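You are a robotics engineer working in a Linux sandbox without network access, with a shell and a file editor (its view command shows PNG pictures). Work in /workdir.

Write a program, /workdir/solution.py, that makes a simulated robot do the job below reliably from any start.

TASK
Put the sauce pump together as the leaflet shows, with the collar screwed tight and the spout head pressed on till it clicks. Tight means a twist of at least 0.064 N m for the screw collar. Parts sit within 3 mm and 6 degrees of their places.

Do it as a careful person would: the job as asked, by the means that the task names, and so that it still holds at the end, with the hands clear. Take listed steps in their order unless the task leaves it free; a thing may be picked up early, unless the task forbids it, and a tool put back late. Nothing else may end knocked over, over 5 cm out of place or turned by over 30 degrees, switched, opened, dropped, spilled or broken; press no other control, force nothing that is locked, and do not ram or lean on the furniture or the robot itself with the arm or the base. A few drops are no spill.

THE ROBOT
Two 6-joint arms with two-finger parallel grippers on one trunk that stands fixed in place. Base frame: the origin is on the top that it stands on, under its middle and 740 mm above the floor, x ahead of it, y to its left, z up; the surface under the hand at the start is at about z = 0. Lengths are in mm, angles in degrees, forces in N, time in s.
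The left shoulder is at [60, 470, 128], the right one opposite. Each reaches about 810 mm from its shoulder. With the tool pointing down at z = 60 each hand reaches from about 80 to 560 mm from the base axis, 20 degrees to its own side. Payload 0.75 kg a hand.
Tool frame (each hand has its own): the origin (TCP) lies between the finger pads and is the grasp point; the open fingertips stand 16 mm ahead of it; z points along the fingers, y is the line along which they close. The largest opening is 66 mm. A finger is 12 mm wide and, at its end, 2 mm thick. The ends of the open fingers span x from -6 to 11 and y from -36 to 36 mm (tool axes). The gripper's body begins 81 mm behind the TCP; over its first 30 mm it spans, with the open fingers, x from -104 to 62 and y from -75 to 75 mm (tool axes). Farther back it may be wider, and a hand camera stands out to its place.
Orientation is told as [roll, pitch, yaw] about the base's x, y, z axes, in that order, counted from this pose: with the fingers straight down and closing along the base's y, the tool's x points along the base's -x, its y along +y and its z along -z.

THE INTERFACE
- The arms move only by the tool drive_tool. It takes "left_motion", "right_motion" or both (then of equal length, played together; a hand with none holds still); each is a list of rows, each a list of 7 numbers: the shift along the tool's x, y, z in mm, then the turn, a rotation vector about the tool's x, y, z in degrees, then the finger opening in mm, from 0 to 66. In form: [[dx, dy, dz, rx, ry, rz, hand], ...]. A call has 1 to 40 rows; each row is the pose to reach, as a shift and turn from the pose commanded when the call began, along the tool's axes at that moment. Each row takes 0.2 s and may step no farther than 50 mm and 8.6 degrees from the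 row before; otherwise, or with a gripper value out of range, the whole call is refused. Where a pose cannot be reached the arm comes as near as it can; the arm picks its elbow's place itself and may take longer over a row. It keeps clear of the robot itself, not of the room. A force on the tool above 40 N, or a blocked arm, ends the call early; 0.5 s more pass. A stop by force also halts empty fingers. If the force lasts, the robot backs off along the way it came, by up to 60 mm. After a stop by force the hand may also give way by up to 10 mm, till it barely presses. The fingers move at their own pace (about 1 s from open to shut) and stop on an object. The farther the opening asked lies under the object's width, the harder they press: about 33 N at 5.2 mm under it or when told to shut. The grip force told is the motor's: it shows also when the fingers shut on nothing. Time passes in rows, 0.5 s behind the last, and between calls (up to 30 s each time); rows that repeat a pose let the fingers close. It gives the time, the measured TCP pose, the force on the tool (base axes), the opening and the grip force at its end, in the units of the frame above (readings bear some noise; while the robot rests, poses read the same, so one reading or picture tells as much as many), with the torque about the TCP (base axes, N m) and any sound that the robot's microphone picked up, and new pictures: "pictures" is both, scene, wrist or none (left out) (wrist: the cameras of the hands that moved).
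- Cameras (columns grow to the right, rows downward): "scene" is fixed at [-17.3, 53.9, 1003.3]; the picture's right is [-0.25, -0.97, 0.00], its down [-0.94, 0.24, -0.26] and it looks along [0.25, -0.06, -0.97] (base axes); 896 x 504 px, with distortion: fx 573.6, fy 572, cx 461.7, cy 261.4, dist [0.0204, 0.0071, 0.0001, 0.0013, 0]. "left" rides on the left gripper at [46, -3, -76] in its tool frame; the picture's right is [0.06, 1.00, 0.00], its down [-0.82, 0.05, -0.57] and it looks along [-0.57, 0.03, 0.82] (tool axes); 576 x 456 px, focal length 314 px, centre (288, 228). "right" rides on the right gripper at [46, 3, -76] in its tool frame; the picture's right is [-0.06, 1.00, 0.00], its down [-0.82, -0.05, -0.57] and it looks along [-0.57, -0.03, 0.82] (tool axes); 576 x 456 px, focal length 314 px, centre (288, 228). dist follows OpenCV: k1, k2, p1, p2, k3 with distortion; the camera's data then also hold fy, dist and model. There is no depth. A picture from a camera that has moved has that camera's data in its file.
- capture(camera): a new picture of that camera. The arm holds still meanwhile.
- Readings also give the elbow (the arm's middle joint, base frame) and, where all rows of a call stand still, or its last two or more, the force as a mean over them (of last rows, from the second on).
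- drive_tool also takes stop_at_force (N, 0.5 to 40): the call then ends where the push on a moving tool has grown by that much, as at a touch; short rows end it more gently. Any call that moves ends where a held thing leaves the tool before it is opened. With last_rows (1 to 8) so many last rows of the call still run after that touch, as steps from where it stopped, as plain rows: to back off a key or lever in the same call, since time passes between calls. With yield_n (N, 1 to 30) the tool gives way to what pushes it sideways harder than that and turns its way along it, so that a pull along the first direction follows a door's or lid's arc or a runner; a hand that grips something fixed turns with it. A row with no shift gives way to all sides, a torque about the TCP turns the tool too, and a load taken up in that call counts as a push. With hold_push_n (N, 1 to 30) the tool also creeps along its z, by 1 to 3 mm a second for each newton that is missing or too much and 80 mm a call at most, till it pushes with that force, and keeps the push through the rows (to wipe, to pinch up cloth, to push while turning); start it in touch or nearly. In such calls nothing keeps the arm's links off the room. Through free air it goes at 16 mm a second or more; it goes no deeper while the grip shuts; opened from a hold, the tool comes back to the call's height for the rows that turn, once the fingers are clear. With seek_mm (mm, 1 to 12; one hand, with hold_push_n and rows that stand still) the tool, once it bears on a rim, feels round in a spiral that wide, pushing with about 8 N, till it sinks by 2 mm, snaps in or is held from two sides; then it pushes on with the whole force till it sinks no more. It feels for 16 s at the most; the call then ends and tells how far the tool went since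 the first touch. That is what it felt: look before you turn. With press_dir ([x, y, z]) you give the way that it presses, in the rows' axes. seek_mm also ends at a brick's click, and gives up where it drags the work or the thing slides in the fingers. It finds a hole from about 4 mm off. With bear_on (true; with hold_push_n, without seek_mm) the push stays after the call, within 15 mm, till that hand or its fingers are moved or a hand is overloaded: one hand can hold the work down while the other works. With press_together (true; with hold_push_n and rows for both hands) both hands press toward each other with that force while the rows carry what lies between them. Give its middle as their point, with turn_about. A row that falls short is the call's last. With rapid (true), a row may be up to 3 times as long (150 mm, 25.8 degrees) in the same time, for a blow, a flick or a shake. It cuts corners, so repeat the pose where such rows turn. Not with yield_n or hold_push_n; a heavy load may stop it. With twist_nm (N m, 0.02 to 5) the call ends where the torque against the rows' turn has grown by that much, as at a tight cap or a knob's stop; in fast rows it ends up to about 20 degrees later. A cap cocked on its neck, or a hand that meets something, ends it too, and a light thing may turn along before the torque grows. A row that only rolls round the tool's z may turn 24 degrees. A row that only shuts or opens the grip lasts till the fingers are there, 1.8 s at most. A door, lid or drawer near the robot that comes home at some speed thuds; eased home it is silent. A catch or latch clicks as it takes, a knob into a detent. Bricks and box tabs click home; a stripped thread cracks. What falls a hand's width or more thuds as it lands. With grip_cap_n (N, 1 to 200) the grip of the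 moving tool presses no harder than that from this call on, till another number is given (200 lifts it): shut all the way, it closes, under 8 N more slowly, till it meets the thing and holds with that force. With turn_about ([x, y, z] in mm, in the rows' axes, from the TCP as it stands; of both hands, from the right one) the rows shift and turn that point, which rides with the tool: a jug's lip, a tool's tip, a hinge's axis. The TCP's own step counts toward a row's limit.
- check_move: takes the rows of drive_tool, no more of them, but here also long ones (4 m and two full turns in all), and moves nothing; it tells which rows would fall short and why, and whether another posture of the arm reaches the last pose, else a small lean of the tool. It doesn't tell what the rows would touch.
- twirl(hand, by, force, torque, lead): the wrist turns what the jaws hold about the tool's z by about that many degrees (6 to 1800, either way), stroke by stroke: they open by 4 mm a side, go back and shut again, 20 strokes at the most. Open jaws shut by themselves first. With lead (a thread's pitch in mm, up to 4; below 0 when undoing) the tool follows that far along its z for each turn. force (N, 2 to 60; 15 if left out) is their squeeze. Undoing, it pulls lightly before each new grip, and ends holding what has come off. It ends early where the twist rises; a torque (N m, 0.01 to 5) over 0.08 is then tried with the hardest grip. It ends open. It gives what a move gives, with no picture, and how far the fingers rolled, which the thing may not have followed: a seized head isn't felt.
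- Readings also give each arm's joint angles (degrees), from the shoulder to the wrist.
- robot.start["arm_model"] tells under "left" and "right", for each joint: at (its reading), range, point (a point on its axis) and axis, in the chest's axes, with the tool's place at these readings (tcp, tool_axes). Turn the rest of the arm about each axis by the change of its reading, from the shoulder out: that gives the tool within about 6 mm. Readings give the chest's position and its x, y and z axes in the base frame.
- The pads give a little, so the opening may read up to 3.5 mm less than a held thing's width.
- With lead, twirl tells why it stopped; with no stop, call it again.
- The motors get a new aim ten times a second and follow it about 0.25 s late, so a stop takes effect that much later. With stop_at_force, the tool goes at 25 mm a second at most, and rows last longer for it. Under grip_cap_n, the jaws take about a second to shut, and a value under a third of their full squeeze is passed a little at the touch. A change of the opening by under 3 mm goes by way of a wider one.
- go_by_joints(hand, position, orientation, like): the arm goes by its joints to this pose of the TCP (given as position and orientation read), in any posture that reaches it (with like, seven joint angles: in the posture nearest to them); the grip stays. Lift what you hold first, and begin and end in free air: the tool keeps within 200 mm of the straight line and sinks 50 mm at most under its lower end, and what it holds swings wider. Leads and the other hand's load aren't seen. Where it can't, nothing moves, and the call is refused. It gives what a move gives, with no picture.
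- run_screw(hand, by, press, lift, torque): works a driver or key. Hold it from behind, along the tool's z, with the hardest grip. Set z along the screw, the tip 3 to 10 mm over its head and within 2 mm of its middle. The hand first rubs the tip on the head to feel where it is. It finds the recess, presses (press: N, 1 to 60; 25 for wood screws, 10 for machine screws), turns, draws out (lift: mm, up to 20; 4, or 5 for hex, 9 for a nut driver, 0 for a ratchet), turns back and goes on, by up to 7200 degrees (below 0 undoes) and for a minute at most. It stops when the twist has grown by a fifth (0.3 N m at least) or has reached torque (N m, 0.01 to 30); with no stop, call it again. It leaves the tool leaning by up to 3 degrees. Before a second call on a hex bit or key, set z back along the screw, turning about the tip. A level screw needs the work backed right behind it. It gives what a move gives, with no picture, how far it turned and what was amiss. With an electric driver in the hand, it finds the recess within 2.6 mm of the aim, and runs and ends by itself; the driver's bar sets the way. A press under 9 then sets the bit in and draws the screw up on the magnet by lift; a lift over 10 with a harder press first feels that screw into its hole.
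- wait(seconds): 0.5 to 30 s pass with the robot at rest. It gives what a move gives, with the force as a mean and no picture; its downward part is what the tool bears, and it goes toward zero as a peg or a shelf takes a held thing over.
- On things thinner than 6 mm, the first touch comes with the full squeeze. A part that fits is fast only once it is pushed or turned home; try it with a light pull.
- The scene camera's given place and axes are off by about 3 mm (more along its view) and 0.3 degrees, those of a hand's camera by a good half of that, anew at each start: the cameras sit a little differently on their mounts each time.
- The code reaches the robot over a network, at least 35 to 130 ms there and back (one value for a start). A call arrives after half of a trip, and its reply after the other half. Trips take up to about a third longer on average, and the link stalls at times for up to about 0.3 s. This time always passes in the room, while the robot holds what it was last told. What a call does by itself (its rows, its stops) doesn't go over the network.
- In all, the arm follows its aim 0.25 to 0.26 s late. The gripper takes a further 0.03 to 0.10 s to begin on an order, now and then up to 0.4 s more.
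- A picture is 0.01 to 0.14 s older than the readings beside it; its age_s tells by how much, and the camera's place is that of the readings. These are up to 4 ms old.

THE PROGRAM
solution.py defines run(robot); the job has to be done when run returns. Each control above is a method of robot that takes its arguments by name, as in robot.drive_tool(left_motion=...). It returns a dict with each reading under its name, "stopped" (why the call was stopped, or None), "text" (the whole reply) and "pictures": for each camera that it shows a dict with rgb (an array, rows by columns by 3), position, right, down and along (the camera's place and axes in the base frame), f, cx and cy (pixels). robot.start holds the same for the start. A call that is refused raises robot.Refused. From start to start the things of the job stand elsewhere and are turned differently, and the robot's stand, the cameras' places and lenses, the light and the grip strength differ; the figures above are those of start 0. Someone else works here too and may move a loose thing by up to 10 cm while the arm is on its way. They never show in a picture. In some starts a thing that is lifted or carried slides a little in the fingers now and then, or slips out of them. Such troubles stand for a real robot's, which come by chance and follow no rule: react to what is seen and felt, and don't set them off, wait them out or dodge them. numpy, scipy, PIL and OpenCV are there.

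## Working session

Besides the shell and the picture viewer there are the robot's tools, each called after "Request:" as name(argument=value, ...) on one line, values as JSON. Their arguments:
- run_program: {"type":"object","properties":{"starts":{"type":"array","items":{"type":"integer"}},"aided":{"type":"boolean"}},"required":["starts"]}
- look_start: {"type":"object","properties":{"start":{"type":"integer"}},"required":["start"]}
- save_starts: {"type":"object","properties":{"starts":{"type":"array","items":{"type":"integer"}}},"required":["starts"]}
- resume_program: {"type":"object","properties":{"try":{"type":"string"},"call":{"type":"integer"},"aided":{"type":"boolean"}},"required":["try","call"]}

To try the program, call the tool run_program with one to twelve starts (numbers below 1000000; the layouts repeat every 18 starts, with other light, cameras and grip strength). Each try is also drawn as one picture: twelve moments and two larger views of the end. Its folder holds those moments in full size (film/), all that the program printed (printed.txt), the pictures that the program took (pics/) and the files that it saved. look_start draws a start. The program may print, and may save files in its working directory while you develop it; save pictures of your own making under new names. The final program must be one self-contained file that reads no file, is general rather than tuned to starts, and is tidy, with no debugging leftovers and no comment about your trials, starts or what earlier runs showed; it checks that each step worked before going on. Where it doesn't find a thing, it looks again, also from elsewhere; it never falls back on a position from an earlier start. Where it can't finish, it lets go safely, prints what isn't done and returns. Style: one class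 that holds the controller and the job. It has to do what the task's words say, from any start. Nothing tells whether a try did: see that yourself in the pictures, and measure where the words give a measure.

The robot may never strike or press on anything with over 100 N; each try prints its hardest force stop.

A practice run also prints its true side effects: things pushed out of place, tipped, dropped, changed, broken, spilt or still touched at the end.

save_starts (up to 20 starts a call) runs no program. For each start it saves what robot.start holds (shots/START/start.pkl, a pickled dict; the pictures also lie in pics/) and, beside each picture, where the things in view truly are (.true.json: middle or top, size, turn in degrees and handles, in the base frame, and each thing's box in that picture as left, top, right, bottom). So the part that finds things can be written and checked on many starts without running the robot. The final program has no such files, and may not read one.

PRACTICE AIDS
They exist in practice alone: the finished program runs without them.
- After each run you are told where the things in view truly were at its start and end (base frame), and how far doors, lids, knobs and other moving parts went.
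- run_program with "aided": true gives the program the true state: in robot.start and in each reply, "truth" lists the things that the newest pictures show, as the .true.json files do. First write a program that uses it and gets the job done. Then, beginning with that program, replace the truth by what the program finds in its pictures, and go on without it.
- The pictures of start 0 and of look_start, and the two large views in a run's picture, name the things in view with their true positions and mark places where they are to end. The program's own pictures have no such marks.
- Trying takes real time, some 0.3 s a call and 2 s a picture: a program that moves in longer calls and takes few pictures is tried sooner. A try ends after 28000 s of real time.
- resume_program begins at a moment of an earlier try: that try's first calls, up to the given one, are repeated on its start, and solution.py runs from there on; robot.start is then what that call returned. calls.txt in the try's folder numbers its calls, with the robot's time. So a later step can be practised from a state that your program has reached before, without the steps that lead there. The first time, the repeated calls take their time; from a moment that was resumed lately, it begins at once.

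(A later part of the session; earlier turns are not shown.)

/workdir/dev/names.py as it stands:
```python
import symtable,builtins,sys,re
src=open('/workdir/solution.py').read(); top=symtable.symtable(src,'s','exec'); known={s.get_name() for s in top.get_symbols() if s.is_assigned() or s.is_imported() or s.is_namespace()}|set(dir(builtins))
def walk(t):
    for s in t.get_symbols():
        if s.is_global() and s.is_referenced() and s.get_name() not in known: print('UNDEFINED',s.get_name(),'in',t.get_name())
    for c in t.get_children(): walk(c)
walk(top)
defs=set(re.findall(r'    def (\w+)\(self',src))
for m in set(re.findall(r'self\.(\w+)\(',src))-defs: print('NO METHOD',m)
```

```bash
cd /workdir && cat src/60_find.py src/70_steps.py
```

```text
    # ------------------------------------------------------------ looking about

    def view_from(self, hand, point, turn, pitch, distance):
        """A list of one picture of a point, from about this turn off the arm's own direction; empty if none can be had."""
        options, top, yaw = [], self.ceiling(point, point) + 12, heading(point - SHOULDER[hand]) + turn
        for more_turn in range(-180, 180, 20):
            for lean in (0, -15, 15, -30, -45):
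                poses = (looking_at(point, yaw + more_turn, pitch + lean, distance + more) for more in range(0, 160, 30))
                pose = next((pose for pose in poses if hand_bottom(pose) > top), None)
                if pose is not None:
                    options.append((abs(more_turn) / 30 + abs(lean) / 12 + self.strain(hand, pose) / 2, pose))
        for cost, pose in sorted(options, key=lambda option: option[0]):
            if cost < np.inf and self.room([pose], OPEN) > 20 and self.joints_to(hand, pose) is not None:
                return [self.view_at(hand, pose)]
        return []

    def view_at(self, hand, pose):
        self.park(OTHER[hand])
        self.opening[hand] = OPEN
        self.go_over(hand, pose)
        return self.look(hand)

    def views_of(self, point, turns, pitch, distance, hand=None):
        """Pictures of a point from several sides, by the nearest empty hand."""
        hand = hand or min(SIDE, key=lambda one: length(point - SHOULDER[one]) + 1000 * bool(self.held(one)))
        return [view for turn in turns for view in self.view_from(hand, point, turn, pitch, distance)]

    def survey(self, more_turn=0):
        """Pictures of the whole table, from both hands and, with the arms out of its way, the scene camera."""
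        views = []
        for hand, side in SIDE.items():
            for x, y, turn, pitch in SURVEY if not self.held(hand) else ():
                views += self.view_from(hand, np.array([x, side * y, 30.0]), side * (turn + more_turn), pitch, 270)
            self.park(hand)
        return [self.look("scene")] + views

    # ------------------------------------------------------------ finding things

    def refine(self, views, bodies, spread, steps=None):
        """Fits bodies to these pictures, after a search over steps for the first of them."""
        if steps is not None:
            search(views, bodies[0], self.solids(), steps)
        for body in bodies:
            body.guess, body.spread = body.pose, np.array(spread, float)
        adjust(views, bodies, self.solids(), self.errors, (3, 2, 1.5, 1, 1))
        for body in bodies:
            body.match *= min(1.0, .3 + colour_match(views, body, self.solids()))

    def taken(self, name, place):
        """Whether something that is already known stands where this thing would be."""
        for other in (*self.things.values(), *self.fixtures.values()):
            if other.name != name and not other.lost and not other.hand:
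                local = carry(inverse(other.pose), place + 6 * Z)
                if other.shape is TRAY:
                    if SHAPES[name] is TRAY and length(local) < 150:
                        return True
                elif (name, other.name) != ("lid tray", "lid") and clearance(other.shape, local) < 4:
                    return True
        return False

    def scan(self, views, name, area, fallen=False):
        """The likeliest poses of a thing within an area of the table, best first."""
        (first, every), probe, hits = rests(name, fallen), body_of(name, frame()), []
        step = 2.5 if name in SMALL else 4
        steps = grid(0, 0, 0, (12 * step, step), (12 * step, step), 0)
        (west, south), (east, north) = area + [[12 * step], [12 * step]]
        for centre in np.mgrid[west:east:25 * step, south:north:25 * step, :1].reshape(3, -1).T:
            steps[:, 5] = self.floor_at(steps[:, 3:] + centre) if name in SMALL else 0
            for pose in first:
                probe.pose = shifted(pose, centre)
                hits.append((search(views, probe, (), steps, 2), probe.pose[:3, 3] - pose[:3, 3]))
        places, found = [], []
        for hit, place in sorted(hits, key=lambda hit: -hit[0]):
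            if len(places) == 10 or places and hit < .3 * found[0][0] - 1:
                break
            if all(length(place - other) > 12 for other in places) and not self.taken(name, place):
                places.append(place)
                bodies = [body_of(name, shifted(pose, place)) for pose in every]
                scores = [search(views, body, self.solids(), grid(0, 0, 0, (6, 1), (6, 1), 0)) for body in bodies]
                found.append((max(scores), bodies[np.argmax(scores)]))
        found = [body for _, body in sorted(found, key=lambda hit: -hit[0])[:4]]
        for body in found:
            self.refine(views, [body], spread_of(body, 3))
        return sorted(found, key=lambda body: -body.match * body.seen / (body.seen + 30))

    def find(self, name, views, area=TABLE, fallen=False):
        """Looks for a thing in these pictures, and takes closer ones where it is in doubt; tells if it was found."""
        for body in self.scan(views, name, area, fallen)[:3]:
            if .25 < body.match and (body.match < SURE_MATCH or body.seen < 120 or name in SMALL and tilt_of(body.pose) > 9):
                closer = self.views_of(middle_of(body), (-50, 50), 5, 190 if name in SMALL else 280)
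                body = next(iter(self.scan(closer, name, around(middle_of(body), 25), fallen)), body)
            if body.match > LEAST_MATCH:
                self.things[name] = body
                return True
        return False

    def find_again(self, name):
        """Looks for a thing about where it was last known, then all over the table."""
        if name in self.things:
            place = middle_of(self.things[name]) * [1, 1, 0]
            views = self.views_of(place + 30 * Z, (-70, 0, 70), 15, 290)
            if any(self.find(name, views, around(place, 150), fallen) for fallen in (False, True)):
                return
        views = self.survey(self.setbacks % 3 * 25 - 25)
        if not any(self.find(name, views, TABLE, fallen) for fallen in (False, True)):
            raise RuntimeError(f"the {name} wasn't found")

    def calibrate(self, views):
        """Works out the errors of both arms and all cameras from the large things' outlines."""
        large, hiding = [self.things[name] for name in LARGE if name in self.things], self.solids()
        self.errors.update({hand: 0 * ERROR_SPREAD for hand in SIDE})
        for view in views:
            set_camera(view, self.errors)
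        for hand in SIDE:
            self.errors[hand] = rough_errors([view for view in views if view.name == hand], large, hiding)
        for view in views:
            set_camera(view, self.errors)
        for body in large:
            body.guess, body.spread = body.pose, np.array([.1, .1, 3, 5, 5, .3])
        adjust(views, large, hiding, self.errors, (6, 5, 4, 3, 2, 1.5, 1, 1), True)

    def find_large(self, views, least):
        """Looks in these pictures for the large things that aren't known yet; tells whether any turned up."""
        known = len(self.things)
        for name in LARGE:
            if name not in self.things and (name != "lid tray" or "lid" in self.things):
                area = around(self.things["lid"].pose[:3, 3], 90) if name == "lid tray" else TABLE
                self.things.update({name: body for body in self.scan(views, name, area)[:1] if body.match > least})
        return len(self.things) > known

    def face_label(self, views):
        """Turns the jar's frame so that its label faces along -y."""
        jar = self.things["jar"]
        for more_turns in ((-80, 0, 80), (-130, 130), ()):
            sides = [body_of("label", jar.pose @ upright(0 * Z, turn)) for turn in (0, 180)]
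            scores = [search(views, side, [jar], np.zeros((1, 6))) for side in sides]
            if max(scores) > .5 and abs(scores[0] - scores[1]) > 2:
                jar.pose = sides[np.argmax(scores)].pose
                return
            views = views + self.views_of(middle_of(jar), more_turns, -15, 280)
        raise RuntimeError("the jar's label wasn't found")

    def get_to_know_table(self):
        """Finds the large things, calibrates the arms against them, and finds the leaflet and the small parts."""
        self.things = {}
        views = self.survey(self.setbacks % 3 * 25)
        for view in views[self.setbacks % 2:]:
            self.find_large([view], .28 if view.name == "scene" else .5)
        for _ in range(2 * bool(self.things)):
            self.calibrate(views)
            self.things = {name: body for name, body in self.things.items() if body.match > SURE_MATCH}
            if not self.find_large(views, LEAST_MATCH):
                break
        if "jar" not in self.things or "lid" not in self.things:
            raise RuntimeError("the jar or the lid wasn't found")
        for body in self.scan(views, "leaflet", BEHIND_TABLE)[:1]:
            self.fixtures.update({"leaflet": body} if body.match > SURE_MATCH else {})
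        missing = [name for name in SMALL if not self.find(name, views)]
        self.face_label(views)
        for name in missing:
            if name not in self.things:
                self.find_again(name)

    def find_pump_again(self):
        """Finds the jar, or the lid on it, after it was moved; what is in it has gone along."""
        jar, top = self.things["jar"], self.things[self.built[min(1, len(self.built) - 1)]]
        before = top.pose
        for name in self.built:
            self.things[name].lost = True
        views = self.views_of(middle_of(jar), (-70, 0, 70), 5, 320)
        tries = [body_of(top.name, before @ upright(0 * Z, turn)) for turn in range(-84, 90, 6)]
        scores = [search(views, body, (), grid(0, 0, (2, 2), (120, 3), (120, 3), 0), 2) for body in tries]
        best = tries[np.argmax(scores)]
        self.refine(views, [best], spread_of(best))
        if best.match < LEAST_MATCH:
            raise RuntimeError("the jar wasn't found")
        for name in self.built:
            self.things[name].pose, self.things[name].lost = best.pose @ inverse(before) @ self.things[name].pose, False
    # ------------------------------------------------------------ taking and setting down

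    def sight(self, hand, part, reach):
        """Measures a loose part from close by; it counts as lost if it isn't about where it was."""
        before, floor = part.pose, self.floor_at(part.pose[:3, 3], part)
        if tilt_of(before) < 2 and abs(before[2, 3] - floor) < 3.5:
            part.pose = upright([*before[:2, 3], floor], yaw_of(before))
        self.refine([self.look(hand)], [part], spread_of(part), grid(0, 0, 0, (reach, 1), (reach, 1), 0))
        if part.match < .27:
            part.pose, part.lost = before, True
            raise RuntimeError(f"the {part.name} wasn't where it had been")
        if length(part.pose[:3, 3] - before[:3, 3]) > 12:
            raise RuntimeError(f"the {part.name} had been moved")

    def check_grip(self, part):
        if abs(self.gap(part.hand) + 1 - part.width) > 4:
            raise RuntimeError(f"the {part.name} wasn't held")

    def check_hold(self, part, view):
        """Notices whether the part has left the fingers or slid down in them."""
        self.check_grip(part)
        if part.name not in ("ball", "spring"):
            before = part.pose
            search([view], part, self.solids(), np.outer(range(13), [0, 0, 0, *-view.tools[part.hand][2, :3]]))
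            if length(part.pose[:3, 3] - before[:3, 3]) < 2.5:
                part.pose = before
            self.refine([view], [part], HELD)

    def take(self, part, plan):
        hand = plan.hand
        self.park(OTHER[hand])
        self.opening[hand] = min(OPEN, plan.width + plan.spare)
        self.failed_grasps.append(part.pose @ plan.grasp)
        self.go_over(hand, backed(part.pose @ plan.grasp, 45))
        self.sight(hand, part, 25)
        self.settle(hand, backed(part.pose @ plan.grasp, 22), 1.5)
        self.sight(hand, part, 6)
        self.settle(hand, backed(part.pose @ plan.grasp, 22), .8)
        self.move(hand, part.pose @ plan.grasp, pace=8)
        self.sight(hand, part, 0)
        self.grip(hand, 0)
        if abs(self.gap(hand) + 1 - plan.width) > 4:
            self.grip(hand, plan.width + plan.spare)
            part.lost = True
            raise RuntimeError(f"the fingers missed the {part.name}")
        part.pose, part.hand, part.width = inverse(self.tool(hand)) @ part.pose, hand, plan.width
        pinch = carry(part.pose @ plan.grasp, PINCH)
        squared = rot(np.degrees(np.cross(part.pose[:3, 2], -Y * part.pose[1, 2])))
        if part.name == "lid":
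            squared = rot(Z * -wrap(yaw_of(part.pose), 90)) @ squared
        part.pose = frame(pinch * [1, 0, 1], squared) @ frame(-pinch) @ part.pose
        here = self.tool(hand)
        self.move(hand, shifted(here, 12 * Z), shifted(here, 30 * Z), pace=8)
        self.check_hold(part, self.look(hand))
        self.failed_grasps.pop()

    def holding_at(self, part, goal, height):
        return shifted(goal, Z * height) @ inverse(part.pose)

    def height_over(self, part, goal):
        return self.world_pose(part)[2, 3] - goal[2, 3]

    def lower(self, part, goal, height, lowest, press=4.0):
        """Lowers a held part over the goal till the hand trails by press mm; gives the height that it got to."""
        while height > lowest:
            before, height = self.height_over(part, goal), max(lowest, height - 4)
            self.move(part.hand, self.holding_at(part, goal, height), pace=5)
            reached = self.height_over(part, goal)
            pushed = self.reply[part.hand + "_ft_force"][2] > 8
            if reached - height > press + 5 * (not pushed) and before - reached < 1.5:
                break
        return self.height_over(part, goal)

    def release(self, part, spare=14.0):
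        """Stops pressing, opens the fingers and draws them back."""
        hand, here = part.hand, self.tool(part.hand)
        self.goal[hand] = self.joints[hand]
        self.grip(hand, 0)
        part.pose, part.hand = self.world_pose(part), None
        self.grip(hand, part.width + spare)
        self.move(hand, backed(here, 20), backed(here, 40), pace=8)

    def set_down(self, part, goal):
        hand = part.hand
        self.go_over(hand, self.holding_at(part, goal, 24))
        self.settle(hand, self.holding_at(part, goal, 14), 1.5)
        self.check_hold(part, self.look(hand))
        if self.lower(part, goal, 14, -8, 3) > 8:
            raise RuntimeError(f"something was in the {part.name}'s way")
        self.release(part)
        part.pose = upright([*part.pose[:2, 3], goal[2, 3]], yaw_of(part.pose))
        self.sight(hand, part, 8)

    def seat(self, name, turn):
        """Where a part's foot belongs; the turn counts from the jar's."""
        fit = FITS[name]
        base = self.things[fit.base].pose
        mouth = carry(base, Z * (fit.seat + fit.entry))
        if name == "collar":
            mouth = (mouth + self.things["barrel"].pose[:3, 3]) / 2
        return upright([*mouth[:2], base[2, 3] + fit.seat], yaw_of(self.things["jar"].pose) + turn)

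    def plan_fit(self, part):
        fit = FITS[part.name]
        goals = [(shifted(self.seat(part.name, turn), Z * fit.release), 0) for turn in fit.turns]
        return self.plan(part, goals, fit.lean, fit.entry - fit.release + 12)

    def fetch(self, part):
        """Takes a part so that it can be fitted, after standing it in a better place if need be."""
        plan = self.plan_fit(part)
        if plan is None or plan.cost > 6:
            goals = []
            for spot, cost in self.free_spots(part):
                for yaws in ((0, 180), (60, 240), (120, 300)) if part.name == "head" else (range(0, 360, 30),):
                    onward = self.plan_fit(Record(name=part.name, pose=upright(spot, yaws[0])))
                    goals += [(upright(spot, yaw), cost + onward.cost) for yaw in yaws if onward]
            aside = self.plan(part, goals, 90, 0)
            if aside and (plan is None or aside.cost + 3 < plan.cost):
                self.take(part, aside)
                self.set_down(part, aside.goal)
                plan = self.plan_fit(part)
        if plan is None:
            part.lost = True
            raise RuntimeError(f"no way was found to take the {part.name}")
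        self.take(part, plan)

    def put_aside(self, part):
        """Stands a held part on a free spot."""
        options = [(cost + self.strain(part.hand, pose) + 12 / max(.01, self.room([pose], part.width + 14)), goal)
                   for spot, cost in self.free_spots(part) for goal in (upright(spot, yaw) for yaw in range(0, 360, 30))
                   for pose in [self.holding_at(part, goal, 5)]]
        self.set_down(part, min(options, key=lambda option: option[0])[1])

    # ------------------------------------------------------------ fitting

    def sight_pump(self, views):
        """Measures what has been built so far; the jar and the parts in it go where the lid is seen."""
        lid, before = self.things["lid"], self.things["lid"].pose
        self.refine(views, [lid], (.3, .3, 2, 3, 3, 1), grid(0, 0, (4, 2), (8, 1), (8, 1), 0))
        if lid.match < .35:
            lid.pose, self.things["jar"].lost = before, True
            raise RuntimeError("the jar wasn't where it had been")
        for name in set(self.built) - {"lid"}:
            self.things[name].pose = lid.pose @ inverse(before) @ self.things[name].pose
        tops = [self.things[name] for name in ("barrel", "plunger") if name in self.built]
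        if tops:
            self.refine(views, tops, (.4, .4, .1, 1.2, 1.2, .5))

    def easiest_turn(self, part):
        """The turn at which a held part is best fitted, or None if it can't be as it is held."""
        fit, costs = FITS[part.name], {}
        for turn in fit.turns:
            poses = [self.holding_at(part, self.seat(part.name, turn), up) for up in (fit.entry + 12, fit.release)]
            costs[turn] = (3 * self.strain(part.hand, poses[0]) + self.strain(part.hand, poses[1])
                           + 12 / max(.01, self.room(poses, part.width + 14, self.built)))
        turn = min(costs, key=costs.get)
        return turn if costs[turn] < 100 and tilt_of(part.pose @ frame(axes=DOWN)) < fit.lean + 12 else None

    def line_up(self, part, turn):
        """Holds the part over its place, after a look past it at what it goes on."""
        hand, entry, views = part.hand, FITS[part.name].entry, []
        for height, aside in ((entry + 22, 26), (entry + 14, 0)):
            pose = self.holding_at(part, self.seat(part.name, turn), height)
            ways = [shifted(pose, unit(pose[:3, 0] * [1, 1, 0]) * -aside * share) for share in (1, .5, 0)]
            pose = next((one for one in ways if self.strain(hand, one) < np.inf), None)
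            if pose is not None:
                if not views:
                    self.go_over(hand, pose)
                self.settle(hand, pose, 1.5)
                views.append(self.look(hand))
                self.check_hold(part, views[-1])
                if part.name != "lid":
                    self.sight_pump(views)

    def turn_in(self, part, goal, height):
        """Turns the barrel on the socket's rim till its square drops in; gives its pose and height then."""
        way = np.sign(self.joints[part.hand][5]) * -SIDE[part.hand] or 1
        for _ in range(33):
            goal = goal @ upright(0 * Z, 3 * way)
            self.move(part.hand, self.holding_at(part, goal, height - 6), pace=8)
            if self.height_over(part, goal) < height - 2.5:
                return goal, self.lower(part, goal, height - 6, -10)
        return goal, height

    def insert(self, part, turn):
        """Lowers a held part into its place; where it lands on a rim, it is lifted and tried a little aside."""
        hand, fit = part.hand, FITS[part.name]
        dropped = part.name in ("ball", "spring")
        height, self.heard = fit.entry + 12, ""
        for hop in HOPS:
            goal = shifted(self.seat(part.name, turn), hop)
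            if height > fit.entry:
                self.settle(hand, self.holding_at(part, goal, height), .5)
            else:
                self.move(hand, self.holding_at(part, goal, height), pace=4)
            height = self.lower(part, goal, height, fit.release - 10 * (not dropped))
            if part.name == "head" and height < fit.entry - 6 and "snap" not in self.heard:
                height = self.lower(part, goal, height - 4, -25, 22)
            if part.name == "barrel" and abs(height - SQUARE_DEPTH) < 6:
                goal, height = self.turn_in(part, goal, height)
                turn = yaw_of(goal) - yaw_of(self.things["jar"].pose)
            if height > fit.release + 3 and "snap" not in self.heard:
                self.check_hold(part, self.look(hand))
                height = self.height_over(part, goal)
            if height < fit.release - 6:
                break
            if height < fit.release + 3.5 or "snap" in self.heard:
                return self.check_grip(part)
            height += 7
            self.move(hand, self.holding_at(part, goal, height), pace=5)
        self.things["jar"].lost = True
        raise RuntimeError(f"the {part.name} didn't go into its place")

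    def screw_on(self, hand, collar):
        """Twirls the collar down its thread till the wrist feels the twist rise."""
        self.refine([self.look(hand)], [collar], (.5, .5, .1, 2, 2, 2))
        self.grip(hand, OPEN)
        pose = frame(collar.pose[:3, 3] + 19 * Z, pointing(yaw_of(self.tool(hand)) + 180))
        pose = pose @ frame(axes=rot(Z * SIDE[hand] * self.joints[hand][5]))
        self.settle(hand, shifted(pose, 22 * Z), .6)
        self.move(hand, pose, pace=8)
        rolled = 0.0
        while rolled < 1300 and not (rolled and self.reply["stopped"]):
            self.note(self.robot.twirl(hand=hand, by=720, force=10, torque=TIGHT_TWIST, lead=THREAD_PITCH))
            rolled += max(90.0, self.reply["fingers rolled"])
        tight = "twist" in (self.reply["stopped"] or "")
        self.restart_from_readings(hand)
        self.move(hand, shifted(self.tool(hand), 25 * Z), shifted(self.tool(hand), 62 * Z), pace=12)
        self.reset_aim(hand)
        return tight
```

```bash
cd /workdir && cat src/80_work.py src/90_run.py; for f in wrap m4 full replay pics ov calls rep; do echo "#### $f"; cat dev/$f.py; done; cat dev/build.sh dev/c.sh; ls runs runs/023* | head -80
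```

```text
    # ------------------------------------------------------------ checking

    def peek(self, hand):
        """A picture straight down the barrel."""
        eye = carry(self.things["barrel"].pose, 227 * Z)
        poses = [frame(eye, pointing(yaw, pitch)) @ frame(-MOUNT[hand][:3, 3])
                 for yaw in range(0, 360, 20) for pitch in (5, 15)]
        pose = min(poses, key=lambda pose: self.strain(hand, pose))
        self.view_at(hand, pose)
        self.settle(hand, pose, 1.5)
        view = self.look(hand)
        self.sight_pump([view])
        return view

    def is_seated(self, part, hand):
        """Looks whether a part is in its place.  If it isn't, it is known where it sits instead, or lost."""
        name, fit = part.name, FITS[part.name]
        seat = self.seat(name, fit.turns[0])
        if name in ("ball", "spring"):
            self.peek(hand)
            part.pose, part.lost = seat, False
            return True
        top = carry(seat, Z * extremes(part.shape, frame())[1])
        views = self.views_of(top, (-45, 45), -10, 190, hand)
        if name != "lid":
            self.sight_pump(views)
            seat = self.seat(name, fit.turns[0])
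        part.pose = min((seat @ upright(0 * Z, turn - fit.turns[0]) for turn in fit.turns),
                        key=lambda pose: abs(wrap(yaw_of(pose) - yaw_of(part.pose))))
        seat, part.lost = part.pose, False
        steps = grid(0, 0, (12, 3) if name in ("head", "lid") else 0, (3, 1.5), (3, 1.5), (fit.entry / 2 + 6, 1))
        self.refine(views, [part], (3, 3, 5, 3, 3, 3), steps + [0, 0, 0, 0, 0, fit.entry / 2])
        if part.match < LEAST_MATCH:
            part.pose, part.lost = seat, True
            return False
        off = step_between(seat, part.pose)
        if abs(off[5]) > 2.5 or tilt_of(part.pose) > 4 or name != "lid" and length(off[3:5]) > 3:
            return False
        part.pose = shifted(part.pose, -off[5] * Z)
        return True

    # ------------------------------------------------------------ the job

    def fit(self, name):
        """Gets one part into its place from wherever it is now."""
        if self.things["jar"].lost:
            self.find_pump_again()
        if self.things[name].lost:
            self.find_again(name)
        part = self.things[name]
        if part.hand and self.easiest_turn(part) is None:
            self.put_aside(part)
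        if not part.hand:
            self.fetch(part)
        hand, turn = part.hand, self.easiest_turn(part)
        if turn is None:
            raise RuntimeError(f"the {name} couldn't be fitted as it was held")
        self.line_up(part, turn)
        self.insert(part, turn)
        self.release(part, 10 if name in ("ball", "spring") else 14)
        if name == "collar" and not self.screw_on(hand, part):
            raise RuntimeError("the collar didn't get tight")
        if not self.is_seated(part, hand):
            raise RuntimeError(f"the {name} didn't sit in its place")
        self.built.append(name)

    def get_clear(self):
        """After a setback: finds out whether a part is still held, and lifts the hands off whatever they touch."""
        for hand in SIDE:
            part = self.held(hand)
            if part:
                self.grip(hand, 0)
                if self.gap(hand) < 3:
                    part.pose, part.hand, part.lost = self.world_pose(part), None, True
                    self.grip(hand, part.width + 8)
                else:
                    part.width = self.gap(hand) + 1
            here = self.tool(hand)
            if length(here[:3, 3] - PARK[hand][:3, 3]) > 50:
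                self.move(hand, *self.climb(hand, here, here[2, 3] + 30)[1:2], pace=10)
                self.reset_aim(hand)

    def keep_trying(self, step, *arguments):
        """Begins a step anew after each setback, a few times at most; tells whether it got done."""
        for attempt in range(ATTEMPTS):
            try:
                if attempt:
                    self.get_clear()
                step(*arguments)
                return True
            except (RuntimeError, self.robot.Refused) as setback:
                self.setbacks += 1
                print(f"Setback: {setback}.")
        return False

    def let_go(self):
        for hand in SIDE:
            if self.held(hand):
                self.put_aside(self.held(hand))
            self.park(hand)

    def work(self):
        done = self.keep_trying(self.get_to_know_table) and all(self.keep_trying(self.fit, name) for name in FITS)
        self.keep_trying(self.let_go)
        if done:
            print("The pump is put together.")
        else:
            print("Not fitted:", ", ".join(name for name in FITS if name not in self.built))


def run(robot):
    PumpJob(robot).work()
#### wrap
# ---------------------------------------------------------------- DEV
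import pickle, time, os, sys, traceback, glob
np.set_printoptions(precision=2, suppress=True, linewidth=200)
TN={'sauce jar':'jar','pump lid':'lid','pump barrel':'barrel','valve ball':'ball','pump spring':'spring','plunger':'plunger','screw collar':'collar','spout head':'head','green parts tray':'parts tray','green lid tray':'lid tray'}
def true_pose(t):
    n=TN[t['name']]; p=np.array([*t['centre'][:2],t['foot_top_z'][0]]); yaw=t['yaw']
    if n=='head':
        yaw-=90; p[:2]-=27.5*np.array([np.cos(np.radians(yaw)),np.sin(np.radians(yaw))])
    return upright(p,yaw)
class Spy:
    def __init__(s,robot):
        s.r=robot; s.n=0; s.truth={}; s.Refused=robot.Refused; s.start=robot.start; s.f=open('log.pkl','wb'); s.t=open('dev.txt','w'); s.put('start',{},robot.start)
    def put(s,name,kw,r):
        e={k:v for k,v in r.items() if k!='pictures'}; e['call']=name; e['kw']=kw; e['n']=s.n
        e['pictures']={c:{**{k:v for k,v in p.items() if k!='rgb'},'png':cv2.imencode('.png',np.asarray(p['rgb'])[:,:,::-1])[1].tobytes()} for c,p in (r.get('pictures') or {}).items()}
        for t in r.get('truth') or []: s.truth[TN.get(t['name'],t['name'])]=t
        pickle.dump(e,s.f); s.f.flush()
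        extra=[l for l in r.get('text','').split('\n') if not l.startswith(('left','right','time_s','chest')) and l.strip()]
        if extra and name!='start': s.say('  >>',name,' | '.join(extra)[:400])
    def say(s,*a): s.t.write(" ".join(map(str,(s.n,*a)))+"\n"); s.t.flush()
    def __getattr__(s,name):
        f=getattr(s.r,name)
        def call(**kw):
            r=f(**kw); s.n+=1; s.put(name,kw,r); return r
        return call
def dots(im,uv,col=(255,0,255),sc=1,org=(0,0),r=8):
    for u,v in uv:
        if abs(u)<3000 and abs(v)<3000: cv2.circle(im,(int(round(((u-org[0]+.5)*sc-.5)*8)),int(round(((v-org[1]+.5)*sc-.5)*8))),r,col,-1,cv2.LINE_AA,3)
def snap(job,v,bodies,tag,others=None):
    im=cv2.resize(v.rgb,None,fx=2,fy=2,interpolation=cv2.INTER_CUBIC)
    for b,col in zip(bodies,[(255,0,255),(0,255,255)]*9):
        rows,pl,n=seen_edges(v,b,job.solids() if others is None else others); dots(im,pl[in_sight(v,pl)&(rows[:,9]>0)],col,2)
    os.makedirs('ov',exist_ok=True); cv2.imwrite(f'ov/{job.robot.n:04d}_{tag}.jpg',im[:,:,::-1],[1,88])
def checkpoint(job,tag):
    pickle.dump(({k:v for k,v in job.__dict__.items() if k!='robot'},job.robot.truth),open(f'ck_{tag}.pkl','wb')); job.robot.say('CHECKPOINT',tag)
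def restore(job,path):
    d,t=pickle.load(open(path,'rb')); job.__dict__.update(d); job.robot.truth={**t,**job.robot.truth}; job.note(job.robot.start)
    for b in job.things.values(): b.shape=SHAPES[b.name]
#### m4
def tr(job,n):
    t=job.robot.truth.get(n)
    return f"{n}:{t['centre']} z{t['foot_top_z']} yaw{t['yaw']} tilt{t['tilt']}" if t else n+':?'
def feel(job,h): return f"F{np.array(job.reply[h+'_ft_force'])} gap{job.gap(h)}"
def traced(name,after):
    f=getattr(PumpJob,name)
    def g(self,*a,**k):
        t=time.process_time(); r=f(self,*a,**k); self.dt=time.process_time()-t; after(self,r,*a,**k); return r
    setattr(PumpJob,name,g)
_refine=PumpJob.refine
def refine(self,views,bodies,spread,steps=None):
    old=[b.pose for b in bodies]; _refine(self,views,bodies,spread,steps); who=sys._getframe(1).f_code.co_name
    if who=='scan' or not views: return
    for b,o in zip(bodies,old):
        w=self.world_pose(b); self.robot.say(' ',who,b.name,'by',step_between(o,b.pose).round(1),'m%.2f s%.0f'%(b.match,b.seen),'at',w[:3,3].round(1),'yaw%.0f tilt%.1f'%(yaw_of(w),tilt_of(w)),('in %s'%b.pose[:3,3].round(1)) if b.hand else '',tr(self,b.name))
    for k,v in enumerate(views[-2:] if who=='is_seated' else views[-1:]): snap(self,v,bodies,who+'_'+bodies[0].name+'ab'[k])
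PumpJob.refine=refine
def brief(b): return f"{middle_of(b).round().astype(int)} y{yaw_of(b.pose):.0f} t{tilt_of(b.pose):.0f} m{b.match:.2f} s{b.seen:.0f}"
traced('scan',lambda s,r,V,n,*a: s.robot.say('scan',n,len(V),'t%.0f'%s.dt,*[brief(b)+' |' for b in r[:2]],tr(s,n)))
traced('plan',lambda s,r,p,g,l,h: hasattr(p,'shape') and s.robot.say('plan',p.name,'none' if r is None else f'{r.hand} {r.cost:.1f} {r.spare} {s.joints_to(r.hand,p.pose@r.grasp).round()} {r.goal[:3,3].round()}','t%.1f'%s.dt))
traced('lower',lambda s,r,p,g,h,l,*a: s.robot.say('lower',p.name,'from %.1f to %.1f'%(h,r),'off',(s.world_pose(p)[:2,3]-g[:2,3]).round(1),feel(s,p.hand)))
traced('turn_in',lambda s,r,p,g,h: s.robot.say('turn_in','%.0f deg'%wrap(yaw_of(r[0])-yaw_of(g)),'%.1f -> %.1f'%(h,r[1])))
traced('screw_on',lambda s,r,*a: s.robot.say('screw_on',r))
traced('peek',lambda s,r,*a: snap(s,r,[],'peek%d'%len(s.built)))
traced('face_label',lambda s,r,*a: s.robot.say('label: jar yaw %.0f'%yaw_of(s.things['jar'].pose),tr(s,'jar')))
traced('calibrate',lambda s,r,V: s.robot.say('cal',len(V),'t%.1f'%s.dt,*[(n,step_between(b.guess,b.pose)[2:5].round(1),round(b.match,2)) for n,b in s.things.items() if n in LARGE]))
traced('get_to_know_table',lambda s,r: checkpoint(s,'cal'))
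traced('fit',lambda s,r,n: (s.robot.say('DONE',tr(s,n),s.heard),checkpoint(s,n)))
_print=print; JOB=[]
def print(*a):
    JOB[0].robot.say('PRINT',*a); _print(*[str(x)[:90] for x in a])
def safe(f):
    def run(robot):
        job=PumpJob(Spy(robot)); JOB[:]=[job]
        try: f(job)
        except Exception: job.robot.say(traceback.format_exc()); _print(traceback.format_exc()[-300:])
    return run
#### full
@safe
def run(job): job.work()
#### replay
import sys,pickle,os,runpy,cv2,numpy as np
f=open(f'/workdir/runs/{sys.argv[1]}/log.pkl','rb'); os.makedirs('/tmp/rp',exist_ok=True); os.chdir('/tmp/rp')
class End(BaseException): pass
def nxt():
    try: e=pickle.load(f)
    except EOFError: raise End
    for p in e['pictures'].values(): p['rgb']=cv2.imdecode(np.frombuffer(p.pop('png'),np.uint8),1)[:,:,::-1].copy()
    return e
class R:
    class Refused(Exception): pass
    start=nxt()
    def __getattr__(s,n):
        def call(**kw):
            e=nxt()
            if e['call']!=n or set(e['kw'])!=set(kw) or kw.get('pictures')!=e['kw'].get('pictures'): print('DIVERGED at',e['n']); raise End
            return e
        return call
try: runpy.run_path('/workdir/solution.py')['run'](R())
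except End: print('end of log')
#### pics
import sys
exec(open('/workdir/dev/lib.py').read())
# pics.py RUN a b step scale cols crop names
L=loadlog(sys.argv[1],False); a,b,st=map(int,sys.argv[2:5]); sc=float(sys.argv[5]); cols=int(sys.argv[6]); crop=[int(x) for x in sys.argv[7].split(',')]; names=sys.argv[8].split(',') if len(sys.argv)>8 else []
ims=[]
for e in [e for e in L[a:b+1] if e['pictures']][::st]:
    c,p=list(e['pictures'].items())[0]; im=cv2.imdecode(np.frombuffer(p['png'],np.uint8),1)[:,:,::-1]
    if c!='scene': im=im[crop[1]:crop[3],crop[0]:crop[2]][::-1,::-1]
    ims.append(label(cv2.resize(im,None,fx=sc,fy=sc,interpolation=cv2.INTER_AREA if sc<1 else cv2.INTER_CUBIC),e['n']))
    if names: print(e['n'],*[f"{TN[t['name']]} {t['centre']} z{t['foot_top_z']} y{t['yaw']} t{t['tilt']}".replace('.0','') for t in e.get('truth',[]) if TN.get(t['name']) in names])
mont(ims,cols)
#### ov
import sys,glob,cv2,numpy as np
exec(open('/workdir/dev/lib.py').read())
run=sys.argv[1]; sel=sys.argv[2].split(','); sc=float(sys.argv[3]); cols=int(sys.argv[4]); crop=[int(x) for x in sys.argv[5].split(',')] if len(sys.argv)>5 else None
ims=[]
for f in sorted(glob.glob(f'/workdir/runs/{run}/ov/*.jpg')):
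    n=f.split('/')[-1][:-4]
    if any((int(n[:4])==int(s) if s.isdigit() else s in n) for s in sel):
        im=cv2.imread(f)[:,:,::-1]
        if crop: im=im[2*crop[1]:2*crop[3],2*crop[0]:2*crop[2]]
        ims.append(label(cv2.resize(im[::-1,::-1],None,fx=sc/2,fy=sc/2,interpolation=cv2.INTER_AREA),(f.split('/')[-3][4:]+' ' if '*' in run else '')+n))
mont(ims,cols)
#### calls
import sys
exec(open('/workdir/dev/lib.py').read())
L=loadlog(sys.argv[1],False); a,b=int(sys.argv[2]),int(sys.argv[3])
for e in L[a:b+1]:
    if e['call']=='capture': continue
    h='left' if 'left_motion' in e['kw'] or e['kw'].get('hand')=='left' else 'right'
    m=e['kw'].get(h+'_motion')
    print(e['n'],h[0],len(m) if m else e['call'],np.array(m[-1]).round(1) if m else '',e[h+'_position'],np.array(e[h+'_joint angles'])[[0,1,3,4,5,6]],e[h+'_ft_force'],e[h+'_finger_gap'],e.get('heard') or '',e.get('stopped') or '')
#### rep
def rep(path,*pairs):
    s=open('/workdir/'+path).read()
    for a,b in zip(pairs[::2],pairs[1::2]):
        assert s.count(a)==1,(path,s.count(a),a)
        s=s.replace(a,b)
    open('/workdir/'+path,'w').write(s)
#!/bin/bash
cd /workdir
if [ -z "$1" ]; then cat src/[1-9]*.py > solution.py; else cat src/[1-8]*.py dev/wrap.py "$@" > solution.py; fi
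python -c "compile(open('solution.py').read(),'s','exec')"
python dev/names.py
sed -E 's/ doubt \[[^]]*\]//; s/ +/ /g; s/\[ /[/g; s/\.0([],])/\1/g' | cut -c1-${1:-230}
runs:
002_start14
003_start0
005_start0
005_start10
005_start5
006_start0
007_start0
008_start0
009_start0
010_start0
011_start0
012_start1
012_start16
012_start4
012_start7
013_start4
014_start4
015_start4
016_start4
017_start4
018_start4
019_start2
019_start5
020_start2
020_start3
020_start5
020_start6
020_start8
020_start9
021_start10
021_start14
022_start10
022_start14
023_start10
023_start14

runs/023_start10:
calls.txt
ck_barrel.pkl
ck_cal.pkl
ck_lid.pkl
dev.txt
film
film.png
log.pkl
ov
pics
printed.txt
solution.py

runs/023_start14:
calls.txt
ck_ball.pkl
ck_barrel.pkl
ck_cal.pkl
ck_lid.pkl
ck_spring.pkl
dev.txt
film
film.png
log.pkl
ov
pics
printed.txt
solution.py
```

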